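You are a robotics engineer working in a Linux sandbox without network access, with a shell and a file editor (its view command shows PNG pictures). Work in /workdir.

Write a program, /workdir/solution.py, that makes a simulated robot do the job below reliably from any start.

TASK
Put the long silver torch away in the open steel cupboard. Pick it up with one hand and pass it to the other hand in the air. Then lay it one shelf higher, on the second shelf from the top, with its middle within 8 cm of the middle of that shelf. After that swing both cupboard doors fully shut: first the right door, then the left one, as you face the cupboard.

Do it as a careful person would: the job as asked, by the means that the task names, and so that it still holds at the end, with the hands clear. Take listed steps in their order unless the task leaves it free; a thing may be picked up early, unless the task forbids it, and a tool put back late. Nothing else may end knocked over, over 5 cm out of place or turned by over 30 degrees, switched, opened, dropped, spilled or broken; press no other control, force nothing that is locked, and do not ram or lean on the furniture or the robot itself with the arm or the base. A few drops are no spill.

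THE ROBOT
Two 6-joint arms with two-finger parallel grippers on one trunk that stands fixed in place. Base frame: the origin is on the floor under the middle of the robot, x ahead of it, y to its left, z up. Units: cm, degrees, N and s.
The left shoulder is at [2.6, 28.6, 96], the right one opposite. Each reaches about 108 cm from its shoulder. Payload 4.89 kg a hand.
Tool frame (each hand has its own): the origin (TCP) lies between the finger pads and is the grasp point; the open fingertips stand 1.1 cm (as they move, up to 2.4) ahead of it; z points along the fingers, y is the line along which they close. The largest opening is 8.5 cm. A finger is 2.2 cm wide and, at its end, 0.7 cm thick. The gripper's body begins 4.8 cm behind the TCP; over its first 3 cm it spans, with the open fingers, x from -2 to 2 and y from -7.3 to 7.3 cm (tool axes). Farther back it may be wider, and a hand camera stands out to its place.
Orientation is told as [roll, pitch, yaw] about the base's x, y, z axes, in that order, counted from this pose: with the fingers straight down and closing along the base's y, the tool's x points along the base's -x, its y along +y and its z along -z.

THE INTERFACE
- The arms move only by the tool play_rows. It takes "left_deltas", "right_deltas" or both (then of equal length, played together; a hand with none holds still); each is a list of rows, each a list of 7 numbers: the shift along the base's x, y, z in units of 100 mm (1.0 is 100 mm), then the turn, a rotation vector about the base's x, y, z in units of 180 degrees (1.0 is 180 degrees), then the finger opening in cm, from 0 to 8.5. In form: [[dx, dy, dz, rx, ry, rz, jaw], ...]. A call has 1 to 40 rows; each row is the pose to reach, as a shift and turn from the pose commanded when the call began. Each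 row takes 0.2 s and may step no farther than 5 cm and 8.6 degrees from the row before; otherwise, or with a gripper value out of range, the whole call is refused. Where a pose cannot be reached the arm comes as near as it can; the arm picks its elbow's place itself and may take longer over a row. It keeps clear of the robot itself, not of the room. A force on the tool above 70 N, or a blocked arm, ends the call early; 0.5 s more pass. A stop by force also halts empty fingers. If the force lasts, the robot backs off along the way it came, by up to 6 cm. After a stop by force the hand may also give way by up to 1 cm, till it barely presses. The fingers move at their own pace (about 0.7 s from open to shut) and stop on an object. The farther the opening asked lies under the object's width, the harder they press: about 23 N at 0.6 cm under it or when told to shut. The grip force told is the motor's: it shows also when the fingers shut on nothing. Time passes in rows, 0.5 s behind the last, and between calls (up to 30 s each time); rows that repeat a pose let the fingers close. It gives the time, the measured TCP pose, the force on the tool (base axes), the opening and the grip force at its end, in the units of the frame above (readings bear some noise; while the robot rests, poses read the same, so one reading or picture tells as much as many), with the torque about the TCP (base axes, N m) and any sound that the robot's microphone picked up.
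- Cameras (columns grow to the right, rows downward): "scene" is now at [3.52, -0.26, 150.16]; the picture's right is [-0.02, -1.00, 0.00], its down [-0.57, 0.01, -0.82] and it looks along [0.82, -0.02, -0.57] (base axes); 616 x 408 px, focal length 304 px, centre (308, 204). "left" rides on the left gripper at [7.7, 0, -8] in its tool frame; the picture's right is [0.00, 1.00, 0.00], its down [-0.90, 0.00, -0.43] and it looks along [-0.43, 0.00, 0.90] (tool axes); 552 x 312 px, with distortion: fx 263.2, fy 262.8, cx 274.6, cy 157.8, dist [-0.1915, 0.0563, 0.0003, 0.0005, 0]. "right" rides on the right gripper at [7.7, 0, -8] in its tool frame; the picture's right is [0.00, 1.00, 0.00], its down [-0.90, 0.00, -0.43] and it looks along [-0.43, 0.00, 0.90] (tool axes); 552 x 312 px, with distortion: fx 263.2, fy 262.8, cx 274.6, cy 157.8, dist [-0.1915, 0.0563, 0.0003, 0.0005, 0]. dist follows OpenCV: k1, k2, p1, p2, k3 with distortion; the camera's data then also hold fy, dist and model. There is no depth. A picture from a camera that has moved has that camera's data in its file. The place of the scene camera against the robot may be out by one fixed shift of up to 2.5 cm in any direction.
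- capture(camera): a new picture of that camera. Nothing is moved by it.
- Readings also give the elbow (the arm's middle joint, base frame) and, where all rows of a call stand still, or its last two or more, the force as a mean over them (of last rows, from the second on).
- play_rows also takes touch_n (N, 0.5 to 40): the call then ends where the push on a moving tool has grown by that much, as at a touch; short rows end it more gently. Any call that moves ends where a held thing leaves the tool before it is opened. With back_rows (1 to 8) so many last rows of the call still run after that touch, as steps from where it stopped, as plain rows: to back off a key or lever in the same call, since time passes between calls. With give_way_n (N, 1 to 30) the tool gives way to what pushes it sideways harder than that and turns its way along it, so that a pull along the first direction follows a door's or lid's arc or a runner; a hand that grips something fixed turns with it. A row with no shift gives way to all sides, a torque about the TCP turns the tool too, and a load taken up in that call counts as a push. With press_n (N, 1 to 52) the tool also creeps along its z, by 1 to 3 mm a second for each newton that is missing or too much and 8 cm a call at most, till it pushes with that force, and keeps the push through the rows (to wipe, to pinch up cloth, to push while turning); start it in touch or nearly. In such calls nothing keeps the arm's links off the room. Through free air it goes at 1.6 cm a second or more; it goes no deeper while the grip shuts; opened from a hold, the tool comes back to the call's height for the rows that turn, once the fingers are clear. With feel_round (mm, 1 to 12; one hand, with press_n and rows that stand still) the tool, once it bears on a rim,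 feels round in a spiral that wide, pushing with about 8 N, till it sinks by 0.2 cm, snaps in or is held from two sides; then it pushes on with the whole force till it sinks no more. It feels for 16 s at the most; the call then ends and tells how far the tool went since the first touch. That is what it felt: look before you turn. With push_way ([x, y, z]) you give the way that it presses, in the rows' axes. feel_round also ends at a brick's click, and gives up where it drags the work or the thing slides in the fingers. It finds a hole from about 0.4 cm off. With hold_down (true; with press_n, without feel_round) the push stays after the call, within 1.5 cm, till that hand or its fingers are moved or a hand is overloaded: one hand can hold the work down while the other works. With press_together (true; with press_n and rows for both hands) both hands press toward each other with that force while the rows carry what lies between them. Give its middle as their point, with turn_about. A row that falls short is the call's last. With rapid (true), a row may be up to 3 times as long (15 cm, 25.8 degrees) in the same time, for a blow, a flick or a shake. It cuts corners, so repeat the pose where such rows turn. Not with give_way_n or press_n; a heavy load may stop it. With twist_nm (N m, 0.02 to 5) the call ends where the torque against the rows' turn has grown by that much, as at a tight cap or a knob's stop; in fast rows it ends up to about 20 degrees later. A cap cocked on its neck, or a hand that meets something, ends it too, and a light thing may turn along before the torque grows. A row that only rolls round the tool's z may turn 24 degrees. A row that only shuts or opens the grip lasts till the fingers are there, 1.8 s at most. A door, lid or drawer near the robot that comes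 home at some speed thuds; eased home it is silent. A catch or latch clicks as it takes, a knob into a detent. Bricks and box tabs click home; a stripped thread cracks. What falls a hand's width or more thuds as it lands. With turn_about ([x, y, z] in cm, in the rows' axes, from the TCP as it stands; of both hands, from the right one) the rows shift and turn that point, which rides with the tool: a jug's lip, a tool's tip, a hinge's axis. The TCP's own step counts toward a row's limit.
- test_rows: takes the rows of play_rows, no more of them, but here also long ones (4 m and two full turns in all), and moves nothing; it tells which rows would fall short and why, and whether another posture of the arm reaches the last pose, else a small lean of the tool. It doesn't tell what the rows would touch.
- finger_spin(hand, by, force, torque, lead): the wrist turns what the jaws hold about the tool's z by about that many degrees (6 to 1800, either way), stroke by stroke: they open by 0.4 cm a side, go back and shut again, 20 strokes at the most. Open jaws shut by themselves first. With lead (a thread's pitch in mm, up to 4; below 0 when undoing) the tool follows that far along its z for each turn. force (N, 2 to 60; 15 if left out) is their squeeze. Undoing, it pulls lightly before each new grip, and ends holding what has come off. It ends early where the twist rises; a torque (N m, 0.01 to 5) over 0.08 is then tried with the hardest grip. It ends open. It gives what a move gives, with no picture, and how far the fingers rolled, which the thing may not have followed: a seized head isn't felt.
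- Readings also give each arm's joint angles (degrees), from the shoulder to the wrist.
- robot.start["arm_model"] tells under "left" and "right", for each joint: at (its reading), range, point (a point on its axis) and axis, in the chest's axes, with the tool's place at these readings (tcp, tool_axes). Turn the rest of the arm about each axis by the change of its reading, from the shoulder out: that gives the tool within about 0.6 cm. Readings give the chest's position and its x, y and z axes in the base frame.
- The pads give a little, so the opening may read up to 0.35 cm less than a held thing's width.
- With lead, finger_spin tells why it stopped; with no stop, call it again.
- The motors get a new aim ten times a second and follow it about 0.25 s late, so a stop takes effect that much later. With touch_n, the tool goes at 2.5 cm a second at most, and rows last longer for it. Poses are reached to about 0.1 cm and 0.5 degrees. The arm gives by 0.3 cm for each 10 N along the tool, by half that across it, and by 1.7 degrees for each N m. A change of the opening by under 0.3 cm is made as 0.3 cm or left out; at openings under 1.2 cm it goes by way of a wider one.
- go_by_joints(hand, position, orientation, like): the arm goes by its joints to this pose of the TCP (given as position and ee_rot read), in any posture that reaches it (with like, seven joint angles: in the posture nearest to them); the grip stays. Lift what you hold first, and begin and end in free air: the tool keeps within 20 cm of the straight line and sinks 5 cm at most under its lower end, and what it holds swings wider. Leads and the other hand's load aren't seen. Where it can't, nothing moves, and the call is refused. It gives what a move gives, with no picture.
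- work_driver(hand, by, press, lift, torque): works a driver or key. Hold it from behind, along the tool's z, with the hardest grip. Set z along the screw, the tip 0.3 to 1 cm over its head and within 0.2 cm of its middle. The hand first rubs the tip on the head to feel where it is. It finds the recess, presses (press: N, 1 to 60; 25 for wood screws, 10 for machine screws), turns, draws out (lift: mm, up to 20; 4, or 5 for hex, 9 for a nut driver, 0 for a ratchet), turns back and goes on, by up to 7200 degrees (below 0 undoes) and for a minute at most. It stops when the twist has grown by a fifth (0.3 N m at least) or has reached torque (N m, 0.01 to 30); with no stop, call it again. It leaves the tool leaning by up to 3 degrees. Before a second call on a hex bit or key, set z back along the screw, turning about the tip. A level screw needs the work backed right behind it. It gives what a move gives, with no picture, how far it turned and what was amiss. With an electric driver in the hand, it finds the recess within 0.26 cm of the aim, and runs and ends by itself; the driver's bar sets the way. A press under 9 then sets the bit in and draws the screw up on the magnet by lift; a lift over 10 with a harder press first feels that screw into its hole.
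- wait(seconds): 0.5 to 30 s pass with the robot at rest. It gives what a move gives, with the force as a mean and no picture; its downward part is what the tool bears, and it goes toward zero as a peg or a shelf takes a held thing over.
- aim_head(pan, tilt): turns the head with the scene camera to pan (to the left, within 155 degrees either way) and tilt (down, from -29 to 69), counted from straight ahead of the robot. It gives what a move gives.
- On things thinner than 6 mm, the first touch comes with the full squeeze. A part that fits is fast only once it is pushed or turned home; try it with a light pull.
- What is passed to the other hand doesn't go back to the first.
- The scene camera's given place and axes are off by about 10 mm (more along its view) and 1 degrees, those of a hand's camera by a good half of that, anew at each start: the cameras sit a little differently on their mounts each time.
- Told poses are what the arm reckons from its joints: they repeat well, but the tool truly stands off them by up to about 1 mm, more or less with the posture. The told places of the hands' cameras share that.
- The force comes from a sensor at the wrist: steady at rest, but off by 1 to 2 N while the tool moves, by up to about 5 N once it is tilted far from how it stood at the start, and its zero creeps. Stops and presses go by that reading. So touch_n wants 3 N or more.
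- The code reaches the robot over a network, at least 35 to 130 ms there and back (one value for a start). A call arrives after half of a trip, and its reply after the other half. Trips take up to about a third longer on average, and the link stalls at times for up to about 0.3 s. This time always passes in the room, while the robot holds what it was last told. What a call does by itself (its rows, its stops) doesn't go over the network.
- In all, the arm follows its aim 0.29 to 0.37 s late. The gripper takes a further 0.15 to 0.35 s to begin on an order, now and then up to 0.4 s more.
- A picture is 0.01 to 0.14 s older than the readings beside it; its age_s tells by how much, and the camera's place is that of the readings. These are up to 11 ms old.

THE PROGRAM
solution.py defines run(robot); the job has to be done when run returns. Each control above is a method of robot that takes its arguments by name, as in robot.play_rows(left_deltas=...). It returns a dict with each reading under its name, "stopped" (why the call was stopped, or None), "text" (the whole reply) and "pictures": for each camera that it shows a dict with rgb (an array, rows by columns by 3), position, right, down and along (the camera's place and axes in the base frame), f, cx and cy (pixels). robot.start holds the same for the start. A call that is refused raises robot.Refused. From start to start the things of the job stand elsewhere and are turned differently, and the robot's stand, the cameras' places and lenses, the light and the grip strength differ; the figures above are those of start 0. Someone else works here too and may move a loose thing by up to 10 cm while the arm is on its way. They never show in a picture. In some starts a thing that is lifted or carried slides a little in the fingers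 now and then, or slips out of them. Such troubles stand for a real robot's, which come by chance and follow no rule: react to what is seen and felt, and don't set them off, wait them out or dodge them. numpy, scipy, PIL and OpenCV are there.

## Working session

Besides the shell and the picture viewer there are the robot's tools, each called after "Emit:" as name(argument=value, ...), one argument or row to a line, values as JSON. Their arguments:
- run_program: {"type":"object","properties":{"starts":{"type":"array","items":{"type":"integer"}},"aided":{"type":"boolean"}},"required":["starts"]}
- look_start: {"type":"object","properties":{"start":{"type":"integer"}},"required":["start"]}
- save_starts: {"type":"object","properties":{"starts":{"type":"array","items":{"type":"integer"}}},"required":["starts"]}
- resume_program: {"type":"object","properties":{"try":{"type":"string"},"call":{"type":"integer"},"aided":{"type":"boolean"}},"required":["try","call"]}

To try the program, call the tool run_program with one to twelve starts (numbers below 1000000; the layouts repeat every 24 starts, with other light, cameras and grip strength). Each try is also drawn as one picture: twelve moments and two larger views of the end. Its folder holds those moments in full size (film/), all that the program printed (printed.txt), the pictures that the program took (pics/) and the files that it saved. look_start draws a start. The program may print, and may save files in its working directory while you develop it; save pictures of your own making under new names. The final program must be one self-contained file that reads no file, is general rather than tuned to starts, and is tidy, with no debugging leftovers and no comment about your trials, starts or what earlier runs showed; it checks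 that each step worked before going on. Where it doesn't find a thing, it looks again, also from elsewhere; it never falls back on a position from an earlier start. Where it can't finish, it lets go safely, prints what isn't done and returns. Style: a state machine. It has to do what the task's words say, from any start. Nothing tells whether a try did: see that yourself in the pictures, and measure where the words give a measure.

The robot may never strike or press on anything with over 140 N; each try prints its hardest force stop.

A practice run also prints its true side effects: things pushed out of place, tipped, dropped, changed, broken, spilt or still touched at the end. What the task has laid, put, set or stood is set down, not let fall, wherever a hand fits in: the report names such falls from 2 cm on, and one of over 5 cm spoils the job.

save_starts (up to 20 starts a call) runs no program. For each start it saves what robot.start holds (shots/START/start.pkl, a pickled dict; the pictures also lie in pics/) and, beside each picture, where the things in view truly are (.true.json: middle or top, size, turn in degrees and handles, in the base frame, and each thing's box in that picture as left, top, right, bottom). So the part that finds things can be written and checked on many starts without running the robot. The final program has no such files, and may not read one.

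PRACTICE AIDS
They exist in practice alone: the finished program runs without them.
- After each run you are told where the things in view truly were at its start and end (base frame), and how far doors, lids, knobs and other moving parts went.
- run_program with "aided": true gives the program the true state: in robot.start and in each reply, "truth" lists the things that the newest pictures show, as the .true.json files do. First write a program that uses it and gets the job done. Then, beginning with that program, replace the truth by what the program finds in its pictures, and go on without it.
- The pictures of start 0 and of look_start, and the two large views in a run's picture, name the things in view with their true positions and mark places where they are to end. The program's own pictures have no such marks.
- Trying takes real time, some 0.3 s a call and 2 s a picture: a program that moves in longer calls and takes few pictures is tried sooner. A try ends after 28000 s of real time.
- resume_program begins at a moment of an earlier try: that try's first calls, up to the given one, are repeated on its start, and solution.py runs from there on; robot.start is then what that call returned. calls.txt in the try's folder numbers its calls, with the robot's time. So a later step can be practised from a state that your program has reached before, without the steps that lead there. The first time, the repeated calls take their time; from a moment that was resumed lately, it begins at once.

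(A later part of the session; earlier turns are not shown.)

```bash
cd /workdir && cat build.sh && wc -l src/*.py dev/*.py tools/*.py && ls runs | tail -30
```

```text
#!/bin/bash
# usage: build.sh [extra files appended]
cd /workdir; cat src/*.py "$@" > solution.py; cat src/*.py > tools/lib.py
     8 src/00_head.py
   102 src/10_arm.py
   177 src/20_body.py
    55 src/30_cupboard.py
    87 src/40_motion.py
   130 src/50_view.py
   198 src/55_fit.py
   115 src/58_torch.py
   178 src/60_things.py
    78 src/70_holds.py
   204 src/75_plans.py
   370 src/90_task.py
    29 dev/cheat.py
    91 dev/debug.py
    32 dev/explore1.py
    47 dev/explore2.py
    20 dev/explore3.py
    38 tools/d.py
    18 tools/edges.py
    68 tools/fake.py
    21 tools/fing.py
    36 tools/fing2.py
    16 tools/fitdims.py
    45 tools/fitdims2.py
    34 tools/g.py
  1702 tools/lib.py
    15 tools/mont.py
    16 tools/show_fit.py
    14 tools/show_marks.py
    11 tools/show_raw.py
    13 tools/slides.py
    12 tools/t_dbg.py
     6 tools/t_list.py
     7 tools/t_loc.py
    37 tools/t_place.py
    33 tools/t_plan.py
    21 tools/t_plan2.py
    33 tools/t_reach.py
    13 tools/t_things.py
    14 tools/t_thr.py
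    75 tools/train.py
    15 tools/unwrap.py
  4234 total
002_start1
004_start4
005_start1
006_start25
007_start23
008_start0
009_start0
009_start5
010_start20
010_start7
011_start24
011_start26
011_start27
011_start28
011_start29
011_start30
012_start31
012_start32
012_start33
012_start34
012_start35
012_start36
012_start37
012_start38
012_start39
012_start40
012_start41
012_start42
013_start24
```

```bash
cd /workdir && cat src/00_head.py src/10_arm.py src/20_body.py src/30_cupboard.py
```

```text
from collections import Counter, namedtuple
from itertools import product

import numpy as np
import cv2
from scipy import ndimage
from scipy.spatial.transform import Rotation

# ---------------------------------------------------------------- geometry

UP = np.array([0.0, 0.0, 1.0])


def unit(v):
    v = np.asarray(v, float)
    return v / np.linalg.norm(v, axis=-1, keepdims=True)


def turn(axis, angle):
    """Rotation matrices about base axis 0, 1 or 2, for one angle or many."""
    angle = np.asarray(angle, float)
    i, j = (axis + 1) % 3, (axis + 2) % 3
    out = np.zeros(angle.shape + (3, 3))
    out[..., axis, axis] = 1.0
    out[..., i, i] = out[..., j, j] = np.cos(angle)
    out[..., j, i] = np.sin(angle)
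    out[..., i, j] = -out[..., j, i]
    return out


def apply(rot, vec):
    return (rot @ np.asarray(vec, float)[..., None])[..., 0]


def tool_frame(along, closing):
    """Tool axes (as columns) from the fingers' direction and their closing line."""
    z = unit(along)
    y = unit(closing - np.sum(closing * z, -1, keepdims=True) * z)
    return np.stack([np.cross(y, z), y, z], -1)


def straight(tcp, rot, tcp2, rot2, shares):
    """Poses on the straight way from one pose to another."""
    spin = Rotation.from_matrix(rot2 @ rot.T).as_rotvec()
    return tcp + shares[:, None] * (tcp2 - tcp), Rotation.from_rotvec(shares[:, None] * spin).as_matrix() @ rot


def wrap(angle):
    return (angle + np.pi) % (2 * np.pi) - np.pi


# ---------------------------------------------------------------- the arms

HANDS = ("left", "right")
OTHER = {"left": "right", "right": "left"}
SIDE = {"left": 1.0, "right": -1.0}
FINGERS_DOWN = np.diag([-1.0, 1.0, -1.0])
UPPER_ARM, FOREARM, WRIST_OFFSET, WRIST_LINK, TOOL_LENGTH = 42.5, 39.2, 13.4, 10.0, 24.22
# One family of postures, clear of the joint stops and of the singular poses.
JOINT_LOW = np.radians([-100.0, -55.0, 9.0, -60.0, 14.0, -172.0])
JOINT_HIGH = np.radians([100.0, 104.0, 152.0, 268.0, 143.0, 172.0])
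LENS_PLACE = np.array([7.7, 0.0, -8.0])
LENS_AXES = np.array([[0.0, 1.0, 0.0], [-0.903, 0.0, -0.429], [-0.429, 0.0, 0.903]])
JAW_OPEN = 8.5


def arm_root(hand):
    return np.array([6.0, 42.0 * SIDE[hand], 96.0])


def arm_frames(hand, q):
    """Key points and axes of the arm for joint angles q (... x 6, radians)."""
    m = SIDE[hand]
    q = np.asarray(q, float)
    plane = turn(2, -m * q[..., 0])
    ahead, inward = plane[..., 0], -m * plane[..., 1]
    lean, reach = q[..., 1, None], (q[..., 1] + q[..., 2])[..., None]
    elbow = arm_root(hand) + UPPER_ARM * (np.sin(lean) * ahead + np.cos(lean) * UP)
    wrist = elbow + FOREARM * (np.sin(reach) * ahead + np.cos(reach) * UP)
    link = plane @ turn(1, q[..., 1] + q[..., 2] - q[..., 3])
    rot = link @ turn(0, m * (q[..., 4] - np.pi / 2)) @ turn(2, m * q[..., 5]) @ FINGERS_DOWN
    tcp = wrist + WRIST_OFFSET * inward + WRIST_LINK * link[..., 0] + TOOL_LENGTH * rot[..., 2]
    return elbow, wrist, inward, link[..., 0], tcp, rot


def forward(hand, q):
    return arm_frames(hand, q)[4:]


def inverse(hand, tcp, rot):
    """Joint angles for tool poses; NaN where the posture family has none."""
    m = SIDE[hand]
    centre = tcp - TOOL_LENGTH * rot[..., 2] - arm_root(hand)
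    radius = np.hypot(centre[..., 0], centre[..., 1])
    with np.errstate(invalid="ignore"):
        q1 = -m * np.arctan2(centre[..., 1], centre[..., 0]) - np.arcsin(WRIST_OFFSET / radius)
        local = turn(2, m * q1) @ rot @ FINGERS_DOWN
        q5 = np.pi / 2 - m * np.arcsin(np.clip(local[..., 1, 2], -1, 1))
        pitch = np.arctan2(local[..., 0, 2], local[..., 2, 2])
        q6 = m * np.arctan2(local[..., 1, 0], local[..., 1, 1])
        out = np.sqrt(radius ** 2 - WRIST_OFFSET ** 2) - WRIST_LINK * np.cos(pitch)
        high = centre[..., 2] + WRIST_LINK * np.sin(pitch)
        q3 = np.arccos((out ** 2 + high ** 2 - UPPER_ARM ** 2 - FOREARM ** 2) / (2 * UPPER_ARM * FOREARM))
        q2 = np.arctan2(out, high) - np.arctan2(FOREARM * np.sin(q3), UPPER_ARM + FOREARM * np.cos(q3))
        middle = (JOINT_LOW[3] + JOINT_HIGH[3]) / 2
        q4 = middle + wrap(q2 + q3 - pitch - middle)
        q = np.stack([q1, q2, q3, q4, q5, q6], -1)
        good = np.all((q >= JOINT_LOW) & (q <= JOINT_HIGH), -1) & (radius > WRIST_OFFSET + 1.2)
    return np.where(good[..., None], q, np.nan)


def fingertip_reach(jaw):
    """How far the fingertips stand ahead of the TCP at this opening."""
    return 2.42 - 5.75 + np.sqrt(5.75 ** 2 - (jaw / 2 - 0.57) ** 2)


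def hand_balls(jaw):
    """Balls (x, y, z, radius; tool axes) that cover the hand; the 24 for the pads come first."""
    tip, face = fingertip_reach(jaw), jaw / 2
    knuckle = 5.5 + 0.7 * jaw / JAW_OPEN, -6.4 - 2.4 * jaw / JAW_OPEN
    pads = [(x, s * (face + 0.37), tip - back, 0.37)
            for s in (-1, 1) for x in (-0.85, 0.0, 0.85) for back in (0.25, 1.2, 2.2, 3.2)]
    rest = [(0, 0, -17.5, 4.4), (0, 0, -14.5, 4.3), (0, 0, -11.5, 4.2), (0, 0, -9.3, 3.6),
            (8.35, 0, -9.4, 2.5), (6.0, 0, -11.0, 1.7)]
    for s in (-1, 1):
        rest += [(0, s * 2.3, -8.6, 2.7), (0, s * knuckle[0], knuckle[1], 1.5),
                 (0, s * (knuckle[0] + face + 2.4) / 2, (knuckle[1] + tip - 5.1) / 2, 1.4),
                 (0, s * (face + 2.2), tip - 5.1, 1.3)]
        for x in (-1, 1):
            rest += [(x * 1.0, s * (face + 0.9), tip - 4.6, 0.95), (x * 1.1, s * (face / 2 + 1.1), tip / 2 - 6.2, 1.0)]
    return np.array(pads + rest)


PAD_BALLS, PAD_HALF, PAD_LENGTH = 24, 1.1, 3.75
# (share of the upper arm, share of the forearm, inward, along the wrist link, along the tool, radius)
ARM_BALLS = np.array(
    [(u, 0, 13.8, 0, 0, 5.2) for u in np.linspace(0.12, 0.88, 7)]
    + [(1, 0, 15.2, 0, 0, 6.4), (1, 0, 8.5, 0, 0, 6.2), (1, 0, 2.2, 0, 0, 6.0), (1, 0.13, 0.7, 0, 0, 5.2)]
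    + [(1, v, 0.7, 0, 0, 4.2) for v in np.linspace(0.25, 0.9, 7)]
    + [(1, 1, -1.2, 0, 0, 4.6), (1, 1, 3.5, 0, 0, 4.5), (1, 1, 8.5, 0, 0, 4.4), (1, 1, 13.4, -1.4, 0, 4.6),
       (1, 1, 13.4, 4.5, 0, 4.4), (1, 1, 13.4, 10.0, -1.4, 4.6), (1, 1, 13.4, 10.0, 3.0, 4.5)])
OWN_BALLS = 18  # so many of them, from the shoulder on, can be struck by the arm's own hand


def body_balls(hand, q, jaw, load=None):
    """Centres and radii of the balls that cover the arm, the hand and what it holds."""
    elbow, wrist, inward, link, tcp, rot = arm_frames(hand, q)
    root = arm_root(hand)
    spans = np.stack([elbow - root, wrist - elbow, inward, link, rot[..., 2]], -2)
    tool = hand_balls(jaw) if load is None else np.vstack([hand_balls(jaw), load])
    centres = np.concatenate([root + ARM_BALLS[:, :5] @ spans,
                              tcp[..., None, :] + tool[:, :3] @ np.swapaxes(rot, -1, -2)], -2)
    return centres, np.concatenate([ARM_BALLS[:, 5], tool[:, 3]])


def ball_gap(centres, radii, others, other_radii):
    """Smallest gap between two sets of balls, for each leading index."""
    square = ((centres ** 2).sum(-1)[..., :, None] + (others ** 2).sum(-1)[..., None, :]
              - 2 * centres @ np.swapaxes(others, -1, -2))
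    return (np.sqrt(np.maximum(square, 0)) - radii[:, None] - other_radii).min((-1, -2))


def prism(x, y, half_x, half_y, low, high, yaw=0.0, rounding=0.0):
    """An upright block; rounding widens it all round, so that it can be a cylinder too."""
    return [x, y, half_x, half_y, low, high, yaw, rounding]


def prism_gaps(centres, radii, prisms):
    """Gap of each ball to the nearest block."""
    x, y, half_x, half_y, low, high, yaw, rounding = np.asarray(prisms, np.float32).T
    centres = centres.astype(np.float32)
    dx, dy, z = centres[..., 0, None] - x, centres[..., 1, None] - y, centres[..., 2, None]
    u = np.abs(dx * np.cos(yaw) + dy * np.sin(yaw)) - half_x
    v = np.abs(dy * np.cos(yaw) - dx * np.sin(yaw)) - half_y
    flat = np.hypot(np.maximum(u, 0), np.maximum(v, 0)) + np.minimum(np.maximum(u, v), 0) - rounding
    tall = np.maximum(low - z, z - high)
    gap = np.hypot(np.maximum(flat, 0), np.maximum(tall, 0)) + np.minimum(np.maximum(flat, tall), 0)
    return gap.min(-1) - radii


TRUNK = [prism(1, 0, 15, 62, 72, 81), prism(0, 0, 12, 12, 0, 75), prism(-8, 0, 0, 0, 80, 150, rounding=4),
         prism(-1, 0, 0, 0, 139, 176, rounding=12), prism(3, 0, 0, 28, 80, 100, rounding=5)]


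class Space(namedtuple("Space", "hand prisms jaw load balls", defaults=(None, None))):
    """What one arm has to keep clear of: blocks, the trunk, itself and balls such as the other arm."""

    def gap(self, q):
        """The smallest gap in cm for each row of joint angles; very negative where q is NaN."""
        q = np.asarray(q, float)
        flat = q.reshape(-1, 6)
        out = np.full(len(flat), -99.0)
        known = np.flatnonzero(~np.isnan(flat[:, 0]))
        for part in np.array_split(known, len(known) // 400 + 1):
            if len(part):
                out[part] = self._gap(flat[part])
        return out.reshape(q.shape[:-1])

    def _gap(self, q):
        centres, radii = body_balls(self.hand, q, self.jaw, self.load)
        first = len(ARM_BALLS)
        near = prism_gaps(centres, radii, self.prisms)
        mount = prism(6, 42 * SIDE[self.hand], 0, 0, 80, 103, rounding=7)
        trunk = prism_gaps(centres[:, 7:], radii[7:], TRUNK + [mount])
        own = ball_gap(centres[:, first:], radii[first:], centres[:, :OWN_BALLS], radii[:OWN_BALLS] + 1.5)
        out = np.minimum(np.minimum(near.min(1), trunk.min(1)), own)
        if self.balls is not None:
            out = np.minimum(out, ball_gap(centres, radii, self.balls[:, :3], self.balls[:, 3]))
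        lean, reach = q[:, 1], q[:, 1] + q[:, 2]
        ahead = UPPER_ARM * np.sin(lean) + FOREARM * np.sin(reach) + WRIST_LINK * np.cos(reach - q[:, 3])
        return np.minimum(out, 3.0 * (ahead - 7.0))  # the wrist stays off the shoulder's axis


# ---------------------------------------------------------------- paths in joint space

JOINT_SWEEP = np.array([90.0, 90.0, 60.0, 30.0, 28.0, 11.0])  # cm that a radian of each joint may move things
TUCKED = np.radians([-26.0, 51.5, 28.0, 90.0, -40.0])  # so folded, the arm turns past the edge of an open door


def span(a, b):
    return np.linalg.norm((b - a) * JOINT_SWEEP, axis=-1)


def between(a, b, step=2.0):
    return np.linspace(a, b, int(span(a, b) / step) + 2)


def find_path(space, start, goal, rng, room, tries=700):
    """Waypoints from start to goal with room to spare, which may shrink toward both ends; None if none is found."""
    ends = np.array([start, goal])
    end_gaps = space.gap(ends) - 0.15

    def free(q):
        need = np.minimum(room, (end_gaps + 0.08 * np.maximum(span(q[:, None], ends) - 3.0, 0)).min(1))
        return space.gap(q) >= need

    def advance(a, b):
        points = between(a, b)[1:]
        for i in range(0, len(points), 16):
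            good = free(points[i:i + 16])
            if not good.all():
                last = i + int(np.argmin(good)) - 1
                return (points[last] if last >= 0 else None), False
        return b, True

    def grow(tree, target, limit):
        nodes, parents = tree
        i = int(np.argmin(span(np.array(nodes), target)))
        share = min(1.0, limit / max(span(nodes[i], target), 1e-9))
        new, whole = advance(nodes[i], nodes[i] + share * (target - nodes[i]))
        if new is not None:
            nodes.append(new)
            parents.append(i)
        return new, whole and share == 1.0

    def branch(tree):
        i, out = len(tree[0]) - 1, []
        while i >= 0:
            out.append(tree[0][i])
            i = tree[1][i]
        return out

    if advance(start, goal)[1]:
        return [start, goal]
    trees = [([start], [-1]), ([goal], [-1])]
    for n in range(tries):
        mine, theirs = trees[n % 2], trees[1 - n % 2]
        target, kind = rng.uniform(JOINT_LOW, JOINT_HIGH), rng.random()
        if kind < 0.2:
            target[1:] = TUCKED
        elif kind < 0.65:
            target = mine[0][rng.integers(len(mine[0]))] + rng.normal(0, 0.35, 6)
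        new, _ = grow(mine, np.clip(target, JOINT_LOW, JOINT_HIGH), 45.0)
        if new is not None and grow(theirs, new, 1e9)[1]:
            break
    else:
        return None
    path = branch(trees[0])[::-1] + branch(trees[1])[1:]
    for _ in range(70):
        if len(path) < 3:
            break
        i, j = np.sort(rng.choice(len(path) - 1, 2, replace=False))
        a = path[i] + rng.random() * (path[i + 1] - path[i]) * rng.integers(2)
        b = path[j + 1] + rng.random() * (path[j] - path[j + 1]) * rng.integers(2)
        if advance(a, b)[1]:
            path = path[:i + 1] + [p for p in (a, b) if min(span(p, path[i]), span(p, path[j + 1])) > 1e-6] + path[j + 1:]
    return path

# ---------------------------------------------------------------- the cupboard

TORCH_SHELF, GOAL_SHELF, TOP_SHELF = 75.8, 110.6, 145.4
SHELF_LEVELS = (41.0, TORCH_SHELF, GOAL_SHELF, TOP_SHELF)
SHELF_LIP, SHELF_FRONT, SHELF_BACK, SHELF_HALF = 2.4, -20.7, 21.0, 42.4
HINGE_X, HINGE_Y, DOOR_WIDTH, DOOR_TOP = -23.7, 42.4, 42.1, 177.0
DOOR_FRONT, DOOR_BACK = -0.05, -1.85  # its two faces, from the hinge outward
DOOR_FOOT, SILL_X, SILL_Z, WALL_Y = 7.2, -22.9, 0.0, -94.0


class Cupboard:
    """Its own frame lies under the middle of the shelves, x toward the back, y to the left."""

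    def __init__(self, x, y, yaw, doors):
        self.x, self.y, self.yaw, self.doors = x, y, yaw, dict(doors)

    def to_base(self, points):
        return np.asarray(points, float) @ turn(2, self.yaw).T + [self.x, self.y, 0.0]

    def from_base(self, points):
        return (np.asarray(points, float) - [self.x, self.y, 0.0]) @ turn(2, self.yaw)

    def block(self, x0, x1, y0, y1, low, high):
        x, y, _ = self.to_base([(x0 + x1) / 2, (y0 + y1) / 2, 0.0])
        return prism(x, y, (x1 - x0) / 2, (y1 - y0) / 2, low, high, self.yaw)

    def door_axes(self, side, angle):
        """The hinge, the way from it to the free edge, and the way out of the door's front."""
        m, rot = SIDE[side], turn(2, self.yaw)
        return (self.to_base([HINGE_X, m * HINGE_Y, 0.0]), rot @ [-np.sin(angle), -m * np.cos(angle), 0.0],
                rot @ [-np.cos(angle), m * np.sin(angle), 0.0])

    def door_prisms(self, side, angle=None):
        hinge, along, out = self.door_axes(side, self.doors[side] if angle is None else angle)
        yaw = np.arctan2(along[1], along[0])
        leaf = hinge + along * DOOR_WIDTH / 2 + out * (DOOR_FRONT + DOOR_BACK) / 2
        handle = hinge + along * 37.8 + out * 2.5
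        return [prism(*leaf[:2], DOOR_WIDTH / 2, (DOOR_FRONT - DOOR_BACK) / 2, 0, DOOR_TOP, yaw),
                prism(*handle[:2], 1.2, 2.7, 95, 115, yaw)]

    def prisms(self, without=None, spare=0.7, worked=None):
        """Its blocks, but for one door; the shelf that is worked on is thinned, since a hand has to come near it."""
        out = [self.block(SHELF_FRONT - spare, SHELF_BACK, -SHELF_HALF, SHELF_HALF, z - SHELF_LIP, z - 2.3 * (z == worked))
               for z in SHELF_LEVELS]
        out += [self.block(HINGE_X + 1.8 - spare, SHELF_BACK, -SHELF_HALF - 2, -SHELF_HALF + spare, 0, DOOR_TOP),
                self.block(HINGE_X + 1.8 - spare, SHELF_BACK, SHELF_HALF - spare, SHELF_HALF + 2, 0, DOOR_TOP),
                self.block(SHELF_BACK - 1, SHELF_BACK + 9, -200, 200, 0, 300),
                self.block(HINGE_X + 1.8 - spare, SHELF_BACK, -SHELF_HALF, SHELF_HALF, DOOR_TOP - 5, DOOR_TOP + 2),
                self.block(-300, SHELF_BACK, WALL_Y - 20, WALL_Y, 0, 300),
                self.block(HINGE_X - 14, SHELF_BACK, SHELF_HALF + 12, 200, 0, 200)]
        for side in HANDS:
            if side != without:
                out += self.door_prisms(side)
        return out
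```

```bash
cd /workdir && cat src/40_motion.py src/50_view.py src/55_fit.py
```

```text
# ---------------------------------------------------------------- moving the robot

class Arms:
    """Plays paths on the robot and keeps its latest readings."""

    def __init__(self, robot):
        self.robot = robot
        self.readings = dict(robot.start)
        self.jaw = {hand: min(JAW_OPEN, robot.start[hand + "_gripper_width"]) for hand in HANDS}

    def note(self, reply):
        self.readings.update(reply)
        return reply

    def pose(self, hand):
        rot = Rotation.from_euler("xyz", self.readings[hand + "_ee_rot"], degrees=True).as_matrix()
        return np.array(self.readings[hand + "_position"], float), rot @ FINGERS_DOWN

    def joints(self, hand):
        return np.radians(np.delete(self.readings[hand + "_joint angles"], 2))

    def width(self, hand):
        return self.readings[hand + "_gripper_width"]

    def force(self, hand):
        return np.array(self.readings[hand + "_contact_force"], float)

    def wait(self, seconds=0.5):
        self.note(self.robot.wait(seconds=seconds))

    def play(self, hand, tcps, rots, jaw=None, **options):
        """Plays poses as rows; gives why it stopped early, or None."""
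        if jaw is not None:
            self.jaw[hand] = jaw
        for first in range(0, len(tcps), 40):
            tcp, rot = self.pose(hand)
            shift = (tcps[first:first + 40] - tcp) / 10.0
            spin = Rotation.from_matrix(rots[first:first + 40] @ rot.T).as_rotvec() / np.pi
            rows = np.column_stack([shift, spin, np.full(len(shift), self.jaw[hand])])
            reply = self.note(self.robot.play_rows(**{hand + "_deltas": rows.round(5).tolist()}, **options))
            if reply["stopped"]:
                return reply["stopped"]
        return None

    def follow(self, hand, path, jaw=None, pace=1.0):
        """Goes through joint waypoints, slowing down at each of them."""
        dense = np.vstack([between(a, b, 0.25)[1:] for a, b in zip(path[:-1], path[1:])])
        dense = np.vstack([path[0], dense])
        tcps, rots = forward(hand, dense)
        steps = np.diff(dense, axis=0)
        spins = Rotation.from_matrix(rots[1:] @ np.swapaxes(rots[:-1], 1, 2)).magnitude()
        cost = np.maximum.reduce([np.linalg.norm(np.diff(tcps, axis=0), axis=1) / 3.8, spins / np.radians(7.0),
                                  np.abs(steps).max(1) / np.radians(7.0)]) / pace
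        done = np.concatenate([[0], np.cumsum(cost)])
        corners = [0.0, done[-1]] + [done[np.argmin(span(dense, corner))] for corner in path[1:-1]]
        nearness = np.abs(done[1:, None] - np.array(corners)).min(1)
        clock = np.concatenate([[0], np.cumsum(cost / np.clip(0.35 + 0.45 * nearness, 0, 1))])
        for first, last in self._stretches(clock, rots):
            ticks = np.linspace(clock[first], clock[last], int(np.ceil(clock[last] - clock[first] + 1e-6)) + 1)[1:]
            rows = np.column_stack([np.interp(ticks, clock, dense[:, j]) for j in range(6)])
            stopped = self.play(hand, *forward(hand, rows), jaw)
            if stopped:
                return stopped
        return None

    @staticmethod
    def _stretches(clock, rots):
        """Cuts a path into calls of under 40 rows that turn the tool by well under half a turn."""
        first = 0
        while first < len(clock) - 1:
            turned = Rotation.from_matrix(rots[first:] @ rots[first].T).magnitude()
            over = np.flatnonzero((clock[first:] - clock[first] > 38.0) | (turned > 2.8))
            last = first + over[0] if len(over) else len(clock) - 1
            yield first, last
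            first = last

    def line(self, hand, tcp, rot, step=1.5, jaw=None, **options):
        """Goes straight to a pose."""
        here, now = self.pose(hand)
        count = int(max(np.linalg.norm(tcp - here) / step, Rotation.from_matrix(rot @ now.T).magnitude() / 0.07)) + 1
        return self.play(hand, *straight(here, now, tcp, rot, np.linspace(0, 1, count + 1)[1:]), jaw, **options)

    def grip(self, hand, jaw):
        """Sets the opening and waits for the fingers."""
        tcp, rot = self.pose(hand)
        return self.play(hand, np.tile(tcp, (4, 1)), np.tile(rot, (4, 1, 1)), jaw)

# ---------------------------------------------------------------- pictures

HEAD = np.array([0.0, 0.0, 150.0])


class View:
    """A picture with its camera; `mount` is the shared correction of that camera (shift, turn; its own axes)."""

    def __init__(self, name, picture, mount, balls, tool=None):
        self.name, self.mount, self.balls, self.tool = name, mount, balls, tool
        self.rgb = np.asarray(picture["rgb"], np.float32)
        self.told_eye = np.array(picture["position"], float)
        self.told_axes = Rotation.from_matrix([picture[k] for k in ("right", "down", "along")]).as_matrix()
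        self.focal = np.array([picture["f"], picture.get("fy", picture["f"])], float)
        self.centre = np.array([picture["cx"], picture["cy"]], float) - 0.5
        self.dist = np.array(picture.get("dist", np.zeros(5)), float)
        self.size = np.array(self.rgb.shape[1::-1])
        self.light = np.log(self.rgb.mean(2) + 12.0)
        self._slopes = {}

    def camera(self, mount=None):
        mount = self.mount if mount is None else mount
        return (self.told_eye + mount[:3] @ self.told_axes,
                Rotation.from_rotvec(mount[3:]).as_matrix() @ self.told_axes)

    @property
    def eye(self):
        return self.camera()[0]

    def project(self, points, mount=None):
        """Pixels of base-frame points; far outside the picture for those that it cannot show."""
        eye, axes = self.camera(mount)
        local = (points - eye) @ axes.T
        depth = np.maximum(local[..., 2], 1e-3)
        x, y = local[..., 0] / depth, local[..., 1] / depth
        square = x * x + y * y
        k1, k2, p1, p2, _ = self.dist
        scale = 1 + square * (k1 + k2 * square)
        u = x * scale + 2 * p1 * x * y + p2 * (square + 2 * x * x)
        v = y * scale + 2 * p2 * x * y + p1 * (square + 2 * y * y)
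        pixels = np.stack([u, v], -1) * self.focal + self.centre
        return np.where((square < 5.0)[..., None], pixels, -999.0)

    def inside(self, pixels, border=2.0):
        return np.all((pixels >= border) & (pixels <= self.size - 1 - border), -1)

    def sample(self, image, pixels):
        """Bilinear values at the pixels, zero outside the picture."""
        flat = pixels.reshape(-1, 2).astype(np.float32)
        padded = np.zeros((-(-len(flat) // 512) * 512, 2), np.float32)
        padded[:len(flat)] = flat
        values = cv2.remap(image, padded.reshape(-1, 512, 2), None, cv2.INTER_LINEAR)
        return values.reshape(-1, *image.shape[2:])[:len(flat)].reshape(pixels.shape[:-1] + image.shape[2:])

    def slopes(self, blur):
        """The brightness gradient less that of soft shading, scaled so that a step gives about its height."""
        if blur not in self._slopes:
            fine, broad = (np.dstack([ndimage.gaussian_filter(self.light, size, order=order) for order in ((0, 1), (1, 0))])
                           for size in (blur, 2.5 * blur))
            shading = (fine * broad).sum(-1, keepdims=True) / ((fine ** 2).sum(-1, keepdims=True) + 1e-12)
            self._slopes[blur] = 3.5 * blur * fine * np.clip(1 - shading, 0, 1)
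        return self._slopes[blur]

    def rays(self):
        """Directions of every second pixel."""
        grid = np.dstack(np.meshgrid(np.arange(0.5, self.size[0], 2), np.arange(0.5, self.size[1], 2)))
        bent = (grid - self.centre) / self.focal
        flat = bent
        for _ in range(12):
            square = (flat ** 2).sum(-1, keepdims=True)
            flat = bent / (1 + square * (self.dist[0] + self.dist[1] * square))
        return (unit(np.dstack([flat, np.ones(grid.shape[:2])])) @ self.camera()[1]).astype(np.float32)

    def depths(self, prisms, balls=None):
        """Distance to the nearest block or part of the robot, for each pixel."""
        eye, rays = self.eye, self.rays()
        out = np.full(rays.shape[:2], 999.0, np.float32)
        for x, y, half_x, half_y, low, high, yaw, rounding in prisms:
            rot = turn(2, yaw).astype(np.float32)
            origin, ways = (eye - [x, y, (low + high) / 2]) @ rot, rays @ rot + 1e-9
            half = np.array([half_x + rounding, half_y + rounding, (high - low) / 2])
            a, b = (-half - origin) / ways, (half - origin) / ways
            enter, leave = np.minimum(a, b).max(-1), np.maximum(a, b).min(-1)
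            out = np.where((enter < leave) & (enter > 0), np.minimum(out, enter), out)
        for ball in self.balls if balls is None else balls:
            way = (ball[:3] - eye).astype(np.float32)
            far = np.linalg.norm(way)
            if far > ball[3] + 0.5:
                out = np.where(rays @ way > np.sqrt(far ** 2 - ball[3] ** 2), np.minimum(out, far - ball[3]), out)
        return cv2.resize(out.astype(np.float32), tuple(map(int, self.size)), interpolation=cv2.INTER_NEAREST)

    def shows(self, points, depths, slack=2.0):
        """Which points are in the picture and not hidden."""
        pixels = self.project(points)
        return self.inside(pixels) & (self.sample(depths, pixels.round()) > np.linalg.norm(points - self.eye, axis=-1) - slack)

    def tints(self):
        """How blue and how red each pixel is against the grey of the cupboard, 0 to 1."""
        logs = np.log(cv2.GaussianBlur(self.rgb, (0, 0), 0.7) + 12.0)
        logs -= logs.mean(2, keepdims=True)
        logs -= np.median(logs.reshape(-1, 3), axis=0)
        warm = logs[..., 0] - logs[..., 2]
        return np.clip((-warm - 0.2) / 0.2, 0, 1), np.clip((logs[..., 0] - logs[..., 1] - 0.2) / 0.2, 0, 1)


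class Eyes:
    """Takes views and keeps the corrections of the cameras."""

    def __init__(self, arms):
        self.arms = arms
        self.mounts = {name: np.zeros(6) for name in ("scene",) + HANDS}

    def view(self, name, picture):
        balls = []
        for hand in HANDS:
            centres, radii = body_balls(hand, self.arms.joints(hand), self.arms.width(hand))
            balls.append(np.column_stack([centres, radii + (0.25 if hand == name else 1.0)]))
        tool = self.arms.pose(name) + (self.arms.width(name),) if name in HANDS else None
        return View(name, picture, self.mounts[name], np.vstack(balls), tool)

    def take(self, name):
        return self.view(name, self.arms.note(self.arms.robot.capture(camera=name))["pictures"][name])

    def glance(self, target):
        """Turns the head to a point and takes its view."""
        way = target - HEAD
        self.arms.note(self.arms.robot.aim_head(pan=float(np.degrees(np.arctan2(way[1], way[0]))),
                                                tilt=float(np.clip(np.degrees(np.arctan2(-way[2], np.hypot(*way[:2]))), -25, 65))))
        return self.take("scene")

# ---------------------------------------------------------------- finding the cupboard

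MOUNT_SPREAD = {"scene": np.array([1.5, 1.5, 1.8, 0.015, 0.015, 0.015]),
                "left": np.array([0.35, 0.35, 0.55, 0.01, 0.01, 0.007])}
MOUNT_SPREAD["right"] = MOUNT_SPREAD["left"]
# Outline of one open finger: two ends (tool x, y beyond the pad's face, z beyond the tip) and a number of points.
FINGER_EDGES = [((1.1, 0.0, -0.39), (1.1, 0.51, -0.36), 3), ((-0.5, 0.0, 0.02), (0.625, 0.0, 0.0), 4),
                ((-1.13, 0.0, -3.47), (-1.13, 0.0, -0.62), 8), ((0.65, 1.34, -2.16), (0.65, 1.34, -3.26), 5),
                ((1.95, 0.46, -4.61), (1.95, 0.61, -4.81), 3), ((1.95, 0.64, -4.92), (1.95, 0.64, -5.14), 2),
                ((0.65, 1.87, -4.18), (0.65, 2.36, -4.36), 4), ((1.35, 2.57, -4.7), (1.35, 2.79, -4.87), 3),
                ((1.35, 2.92, -5.28), (1.35, 2.8, -6.38), 8), ((1.95, -1.7, -6.45), (1.95, -1.35, -6.05), 4)]


def cupboard_edges(cupboard, eye):
    """Points on the edges that face the eye, and the direction of each."""
    rot = turn(2, cupboard.yaw)
    lines = []
    for z in SHELF_LEVELS:
        lines.append((cupboard.to_base([[SHELF_FRONT, m * (SHELF_HALF - 3), z - SHELF_LIP] for m in (-1, 1)]), 22, True))
        for m in (-1, 1):
            lines.append((cupboard.to_base([[x, m * SHELF_HALF, z] for x in (SHELF_FRONT + 2, SHELF_BACK - 12)]), 5,
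                          eye[2] > z + 10))
    lines.append((cupboard.to_base([[SILL_X, m * (SHELF_HALF - 3), SILL_Z] for m in (-1, 1)]), 10, True))
    for side in HANDS:
        hinge, along, out = cupboard.door_axes(side, cupboard.doors[side])
        for face, way in ((hinge + DOOR_FRONT * out, out), (hinge + DOOR_BACK * out, -out)):
            edge = face + DOOR_WIDTH * along
            faced = (eye - face) @ way > 0
            lines.append(([face + 3 * along + DOOR_FOOT * UP, edge - 2 * along + DOOR_FOOT * UP], 10, faced))
            lines.append(([edge + (DOOR_FOOT + 3) * UP, edge + (DOOR_TOP - 3) * UP], 36, faced != ((eye - edge) @ along > 0)))
    points = np.vstack([np.linspace(*ends, count) for ends, count, _ in lines])
    ways = np.vstack([np.tile(unit(ends[1] - ends[0]), (count, 1)) for ends, count, _ in lines])
    return points, ways, np.concatenate([np.full(count, faced) for _, count, faced in lines])


def finger_edges(view):
    """Points on the outline of the fingers that a hand camera sees, and the direction of each."""
    tcp, rot, jaw = view.tool
    points, ways = [], []
    for a, b, count in FINGER_EDGES:
        for s in (-1, 1):
            line = (np.linspace(a, b, count) + [0, jaw / 2, fingertip_reach(jaw)]) * [1, s, 1]
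            points.append(line)
            ways.append(np.tile(unit(line[-1] - line[0]), (count, 1)))
    return tcp + np.vstack(points) @ rot.T, np.vstack(ways) @ rot.T


def edge_normals(view, points, ways):
    pixels = view.project(points)
    along = unit(view.project(points + 0.05 * ways) - pixels + 1e-9)
    return pixels, along[..., ::-1] * [1, -1]


def edge_match(view, pixels, normals, blur, soft):
    """From -1 to 1: how well the picture has an edge with this normal at each pixel."""
    slope = view.sample(view.slopes(blur), pixels)
    across = (slope * normals).sum(-1) ** 2
    whole = (slope ** 2).sum(-1)
    return (2 * across - whole) / (whole + soft ** 2)


def climb(score, start, spread, rng, rounds=7, count=150):
    """Looks for a higher score near the start by sampling ever closer to the best so far."""
    best, shape = np.array(start, float), np.diag(np.asarray(spread, float))
    for _ in range(rounds):
        trials = best + rng.normal(size=(count, len(best))) @ shape
        trials[0] = best
        values = score(trials)
        order = np.argsort(-values)
        best, top = trials[order[0]], values[order[0]]
        elite = trials[order[:count // 10]] - best
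        shape = np.linalg.cholesky(0.6 * elite.T @ elite / len(elite) + 0.2 * shape.T @ shape).T
    return best, top


def find_fingers(views, rng):
    """Corrects one hand camera until its open fingers are where its views show them; gives the match."""
    face = np.array([(x, s * JAW_OPEN / 2, fingertip_reach(JAW_OPEN) - back)
                     for s in (-1, 1) for x in (-0.9, -0.1, 0.7) for back in (0.6, 1.4, 2.2)])
    outlines = []
    for view in views:
        tcp, rot, _ = view.tool
        points, ways = finger_edges(view)
        outward = edge_normals(view, points, ways)[1] * np.sign((points - tcp) @ rot[:, 1])[:, None]
        dark = np.clip((np.median(view.light) - view.light) / 0.4, 0, 1)
        outlines.append((view, np.vstack([points, tcp + face @ rot.T]), outward, dark))

    def score(shifts, blur):
        total = 0.0
        for view, points, outward, dark in outlines:
            pixels = view.project(points - (shifts @ view.told_axes)[:, None], np.r_[0, 0, 0, view.mount[3:]])
            slope = view.sample(view.slopes(blur), pixels[:, :len(outward)])
            edge = ((slope * outward).sum(-1) / np.sqrt((slope ** 2).sum(-1) + 0.08 ** 2)).clip(0, 1) ** 3
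            total += edge.sum(1) / np.maximum(view.inside(pixels[:, :len(outward)]).sum(1), 50)
            total += 0.4 * view.sample(dark, pixels[:, len(outward):]).mean(1)
        return total / len(views)

    across, deep = np.arange(-1.4, 1.41, 0.1), np.arange(-2.2, 2.21, 0.2)
    grid = np.stack(np.meshgrid(across, across, deep), -1).reshape(-1, 3)
    scores, found = score(grid, 2.5), []
    for _ in range(6):
        start = grid[scores.argmax()]
        scores[np.abs(grid - start).max(1) < 0.35] = -9.0
        found.append(climb(lambda s: score(s, 1.5), start, [0.08, 0.08, 0.12], rng, 5, 100))
    views[0].mount[:3], top = max(found, key=lambda f: f[1])
    return top


def nearest_edges(view, pixels, normals, reach):
    """For each pixel, the offset along its normal to the likeliest edge, and that edge's strength."""
    offsets = np.arange(-reach - 0.5, reach + 0.51, 0.5)
    beside = np.array([-2.0, 0.0, 2.0])[:, None, None, None] * (normals[:, None, ::-1] * [1, -1])
    slope = view.sample(view.slopes(0.9), pixels[:, None] + offsets[:, None] * normals[:, None] + beside).mean(0)
    across = np.abs((slope * normals[:, None]).sum(-1))
    middle = across[:, 1:-1]
    peaks = (middle >= across[:, :-2]) & (middle > across[:, 2:]) & (middle > 0.85 * np.linalg.norm(slope, axis=-1)[:, 1:-1])
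    worth = np.sqrt(middle) * peaks * np.exp(-(offsets[1:-1] / reach) ** 2)
    rows, best = np.arange(len(pixels)), worth.argmax(1) + 1
    before, top, after = (across[rows, best + k] for k in (-1, 0, 1))
    fine = 0.25 * (before - after) / np.minimum(before - 2 * top + after, -1e-6)
    return offsets[best] + np.clip(fine, -0.25, 0.25), top * (worth.max(1) > 0)


def fit_cupboard(cupboard, views, mounts, reaches):
    """Refines the cupboard's place, its doors' angles and the cameras' corrections; gives the share of edges found."""
    names = sorted({view.name for view in views})
    state = np.concatenate([[cupboard.x, cupboard.y, cupboard.yaw], [cupboard.doors[s] for s in HANDS]]
                           + [mounts[name] for name in names])
    expected = np.concatenate([state[:5], np.zeros(6 * len(names))])
    spread = np.concatenate([[10.0, 10.0, 0.1, 0.1, 0.1]] + [MOUNT_SPREAD[name] for name in names])

    def model(view, values):
        place = Cupboard(*values[:3], dict(zip(HANDS, values[3:5])))
        points, ways, faced = cupboard_edges(place, view.eye)
        if view.tool and view.tool[2] > JAW_OPEN - 0.3:
            near, near_ways = finger_edges(view)
            return np.vstack([points, near]), np.vstack([ways, near_ways]), faced
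        return points, ways, faced

    depths = [view.depths(cupboard.prisms(spare=0.0)) for view in views]
    found = 0.0
    for reach in reaches:
        normal_matrix, pull = np.diag(spread ** -2.0), (expected - state) / spread ** 2
        hits = []
        for view, depth in zip(views, depths):
            first = 5 + 6 * names.index(view.name)
            points, ways, faced = model(view, state)
            seen = view.shows(points, depth, 9.0)
            seen[:len(faced)] &= faced
            seen[len(faced):] = True
            pixels, normals = edge_normals(view, points[seen], ways[seen])
            own = np.flatnonzero(seen) >= len(faced)
            offsets, strength = nearest_edges(view, pixels, normals, reach)
            if own.any():
                offsets[own], strength[own] = nearest_edges(view, pixels[own], normals[own], 2.5)
            slopes = np.zeros((len(pixels), len(state)))
            for i in [0, 1, 2, 3, 4] + list(range(first, first + 6)):
                nudged = state.copy()
                nudged[i] += 1e-4
                moved = view.project((model(view, nudged)[0] if i < 5 else points)[seen], nudged[first:first + 6])
                slopes[:, i] = ((moved - pixels) * normals).sum(1) / 1e-4
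            doubt = np.where(own, 2.5, reach)
            weight = np.clip(strength / 0.08, 0, 1) ** 2 / (1 + (offsets / (0.6 * doubt)) ** 2) ** 2 / (0.5 + 0.3 * doubt) ** 2
            normal_matrix += slopes.T @ (slopes * weight[:, None])
            pull += slopes.T @ (offsets * weight)
            hits.append(((strength > 0.03) & (np.abs(offsets) < 1.5))[~own])
        state += np.linalg.solve(normal_matrix, pull)
        for i, name in enumerate(names):
            mounts[name][:] = state[5 + 6 * i:11 + 6 * i]
        found = np.concatenate(hits).mean()
    cupboard.x, cupboard.y, cupboard.yaw = state[:3]
    cupboard.doors = dict(zip(HANDS, state[3:5]))
    return found


def locate_cupboard(views, mounts):
    """Searches the views for the open cupboard; None if they do not show it."""
    def match(points, ways, blur):
        return sum(edge_match(view, *edge_normals(view, points, ways), blur, 0.1).sum(-1) for view in views)

    wide = dict.fromkeys(HANDS, np.radians(100.0))
    places = np.array([(x, y, 0.0) for x in np.arange(76.0, 132.0, 2.0) for y in np.arange(-50.0, 51.0, 2.0)])
    best = (-np.inf,)
    for yaw in np.radians(np.arange(-24.0, 25.0, 3.0)):
        points, ways, faced = cupboard_edges(Cupboard(0.0, 0.0, yaw, wide), turn(2, yaw) @ [-95.0, 0.0, 140.0])
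        scores = match(points[faced][::2] + places[:, None], ways[faced][::2], 3.5)
        best = max(best, (scores.max(), *places[scores.argmax(), :2], yaw))
    cupboard = Cupboard(*best[1:], wide)
    for side in HANDS:
        scores = {}
        for angle in np.radians(np.arange(60.0, 106.0)):
            cupboard.doors[side] = angle
            points, ways, faced = cupboard_edges(cupboard, views[0].eye)
            scores[angle] = match(points[faced], ways[faced], 3.0)
        cupboard.doors[side] = max(scores, key=scores.get)
    found = fit_cupboard(cupboard, views, mounts, (12, 10, 8, 6, 6, 5, 4, 4, 3, 3, 2.5, 2.5))
    return cupboard if found > 0.6 else None
```

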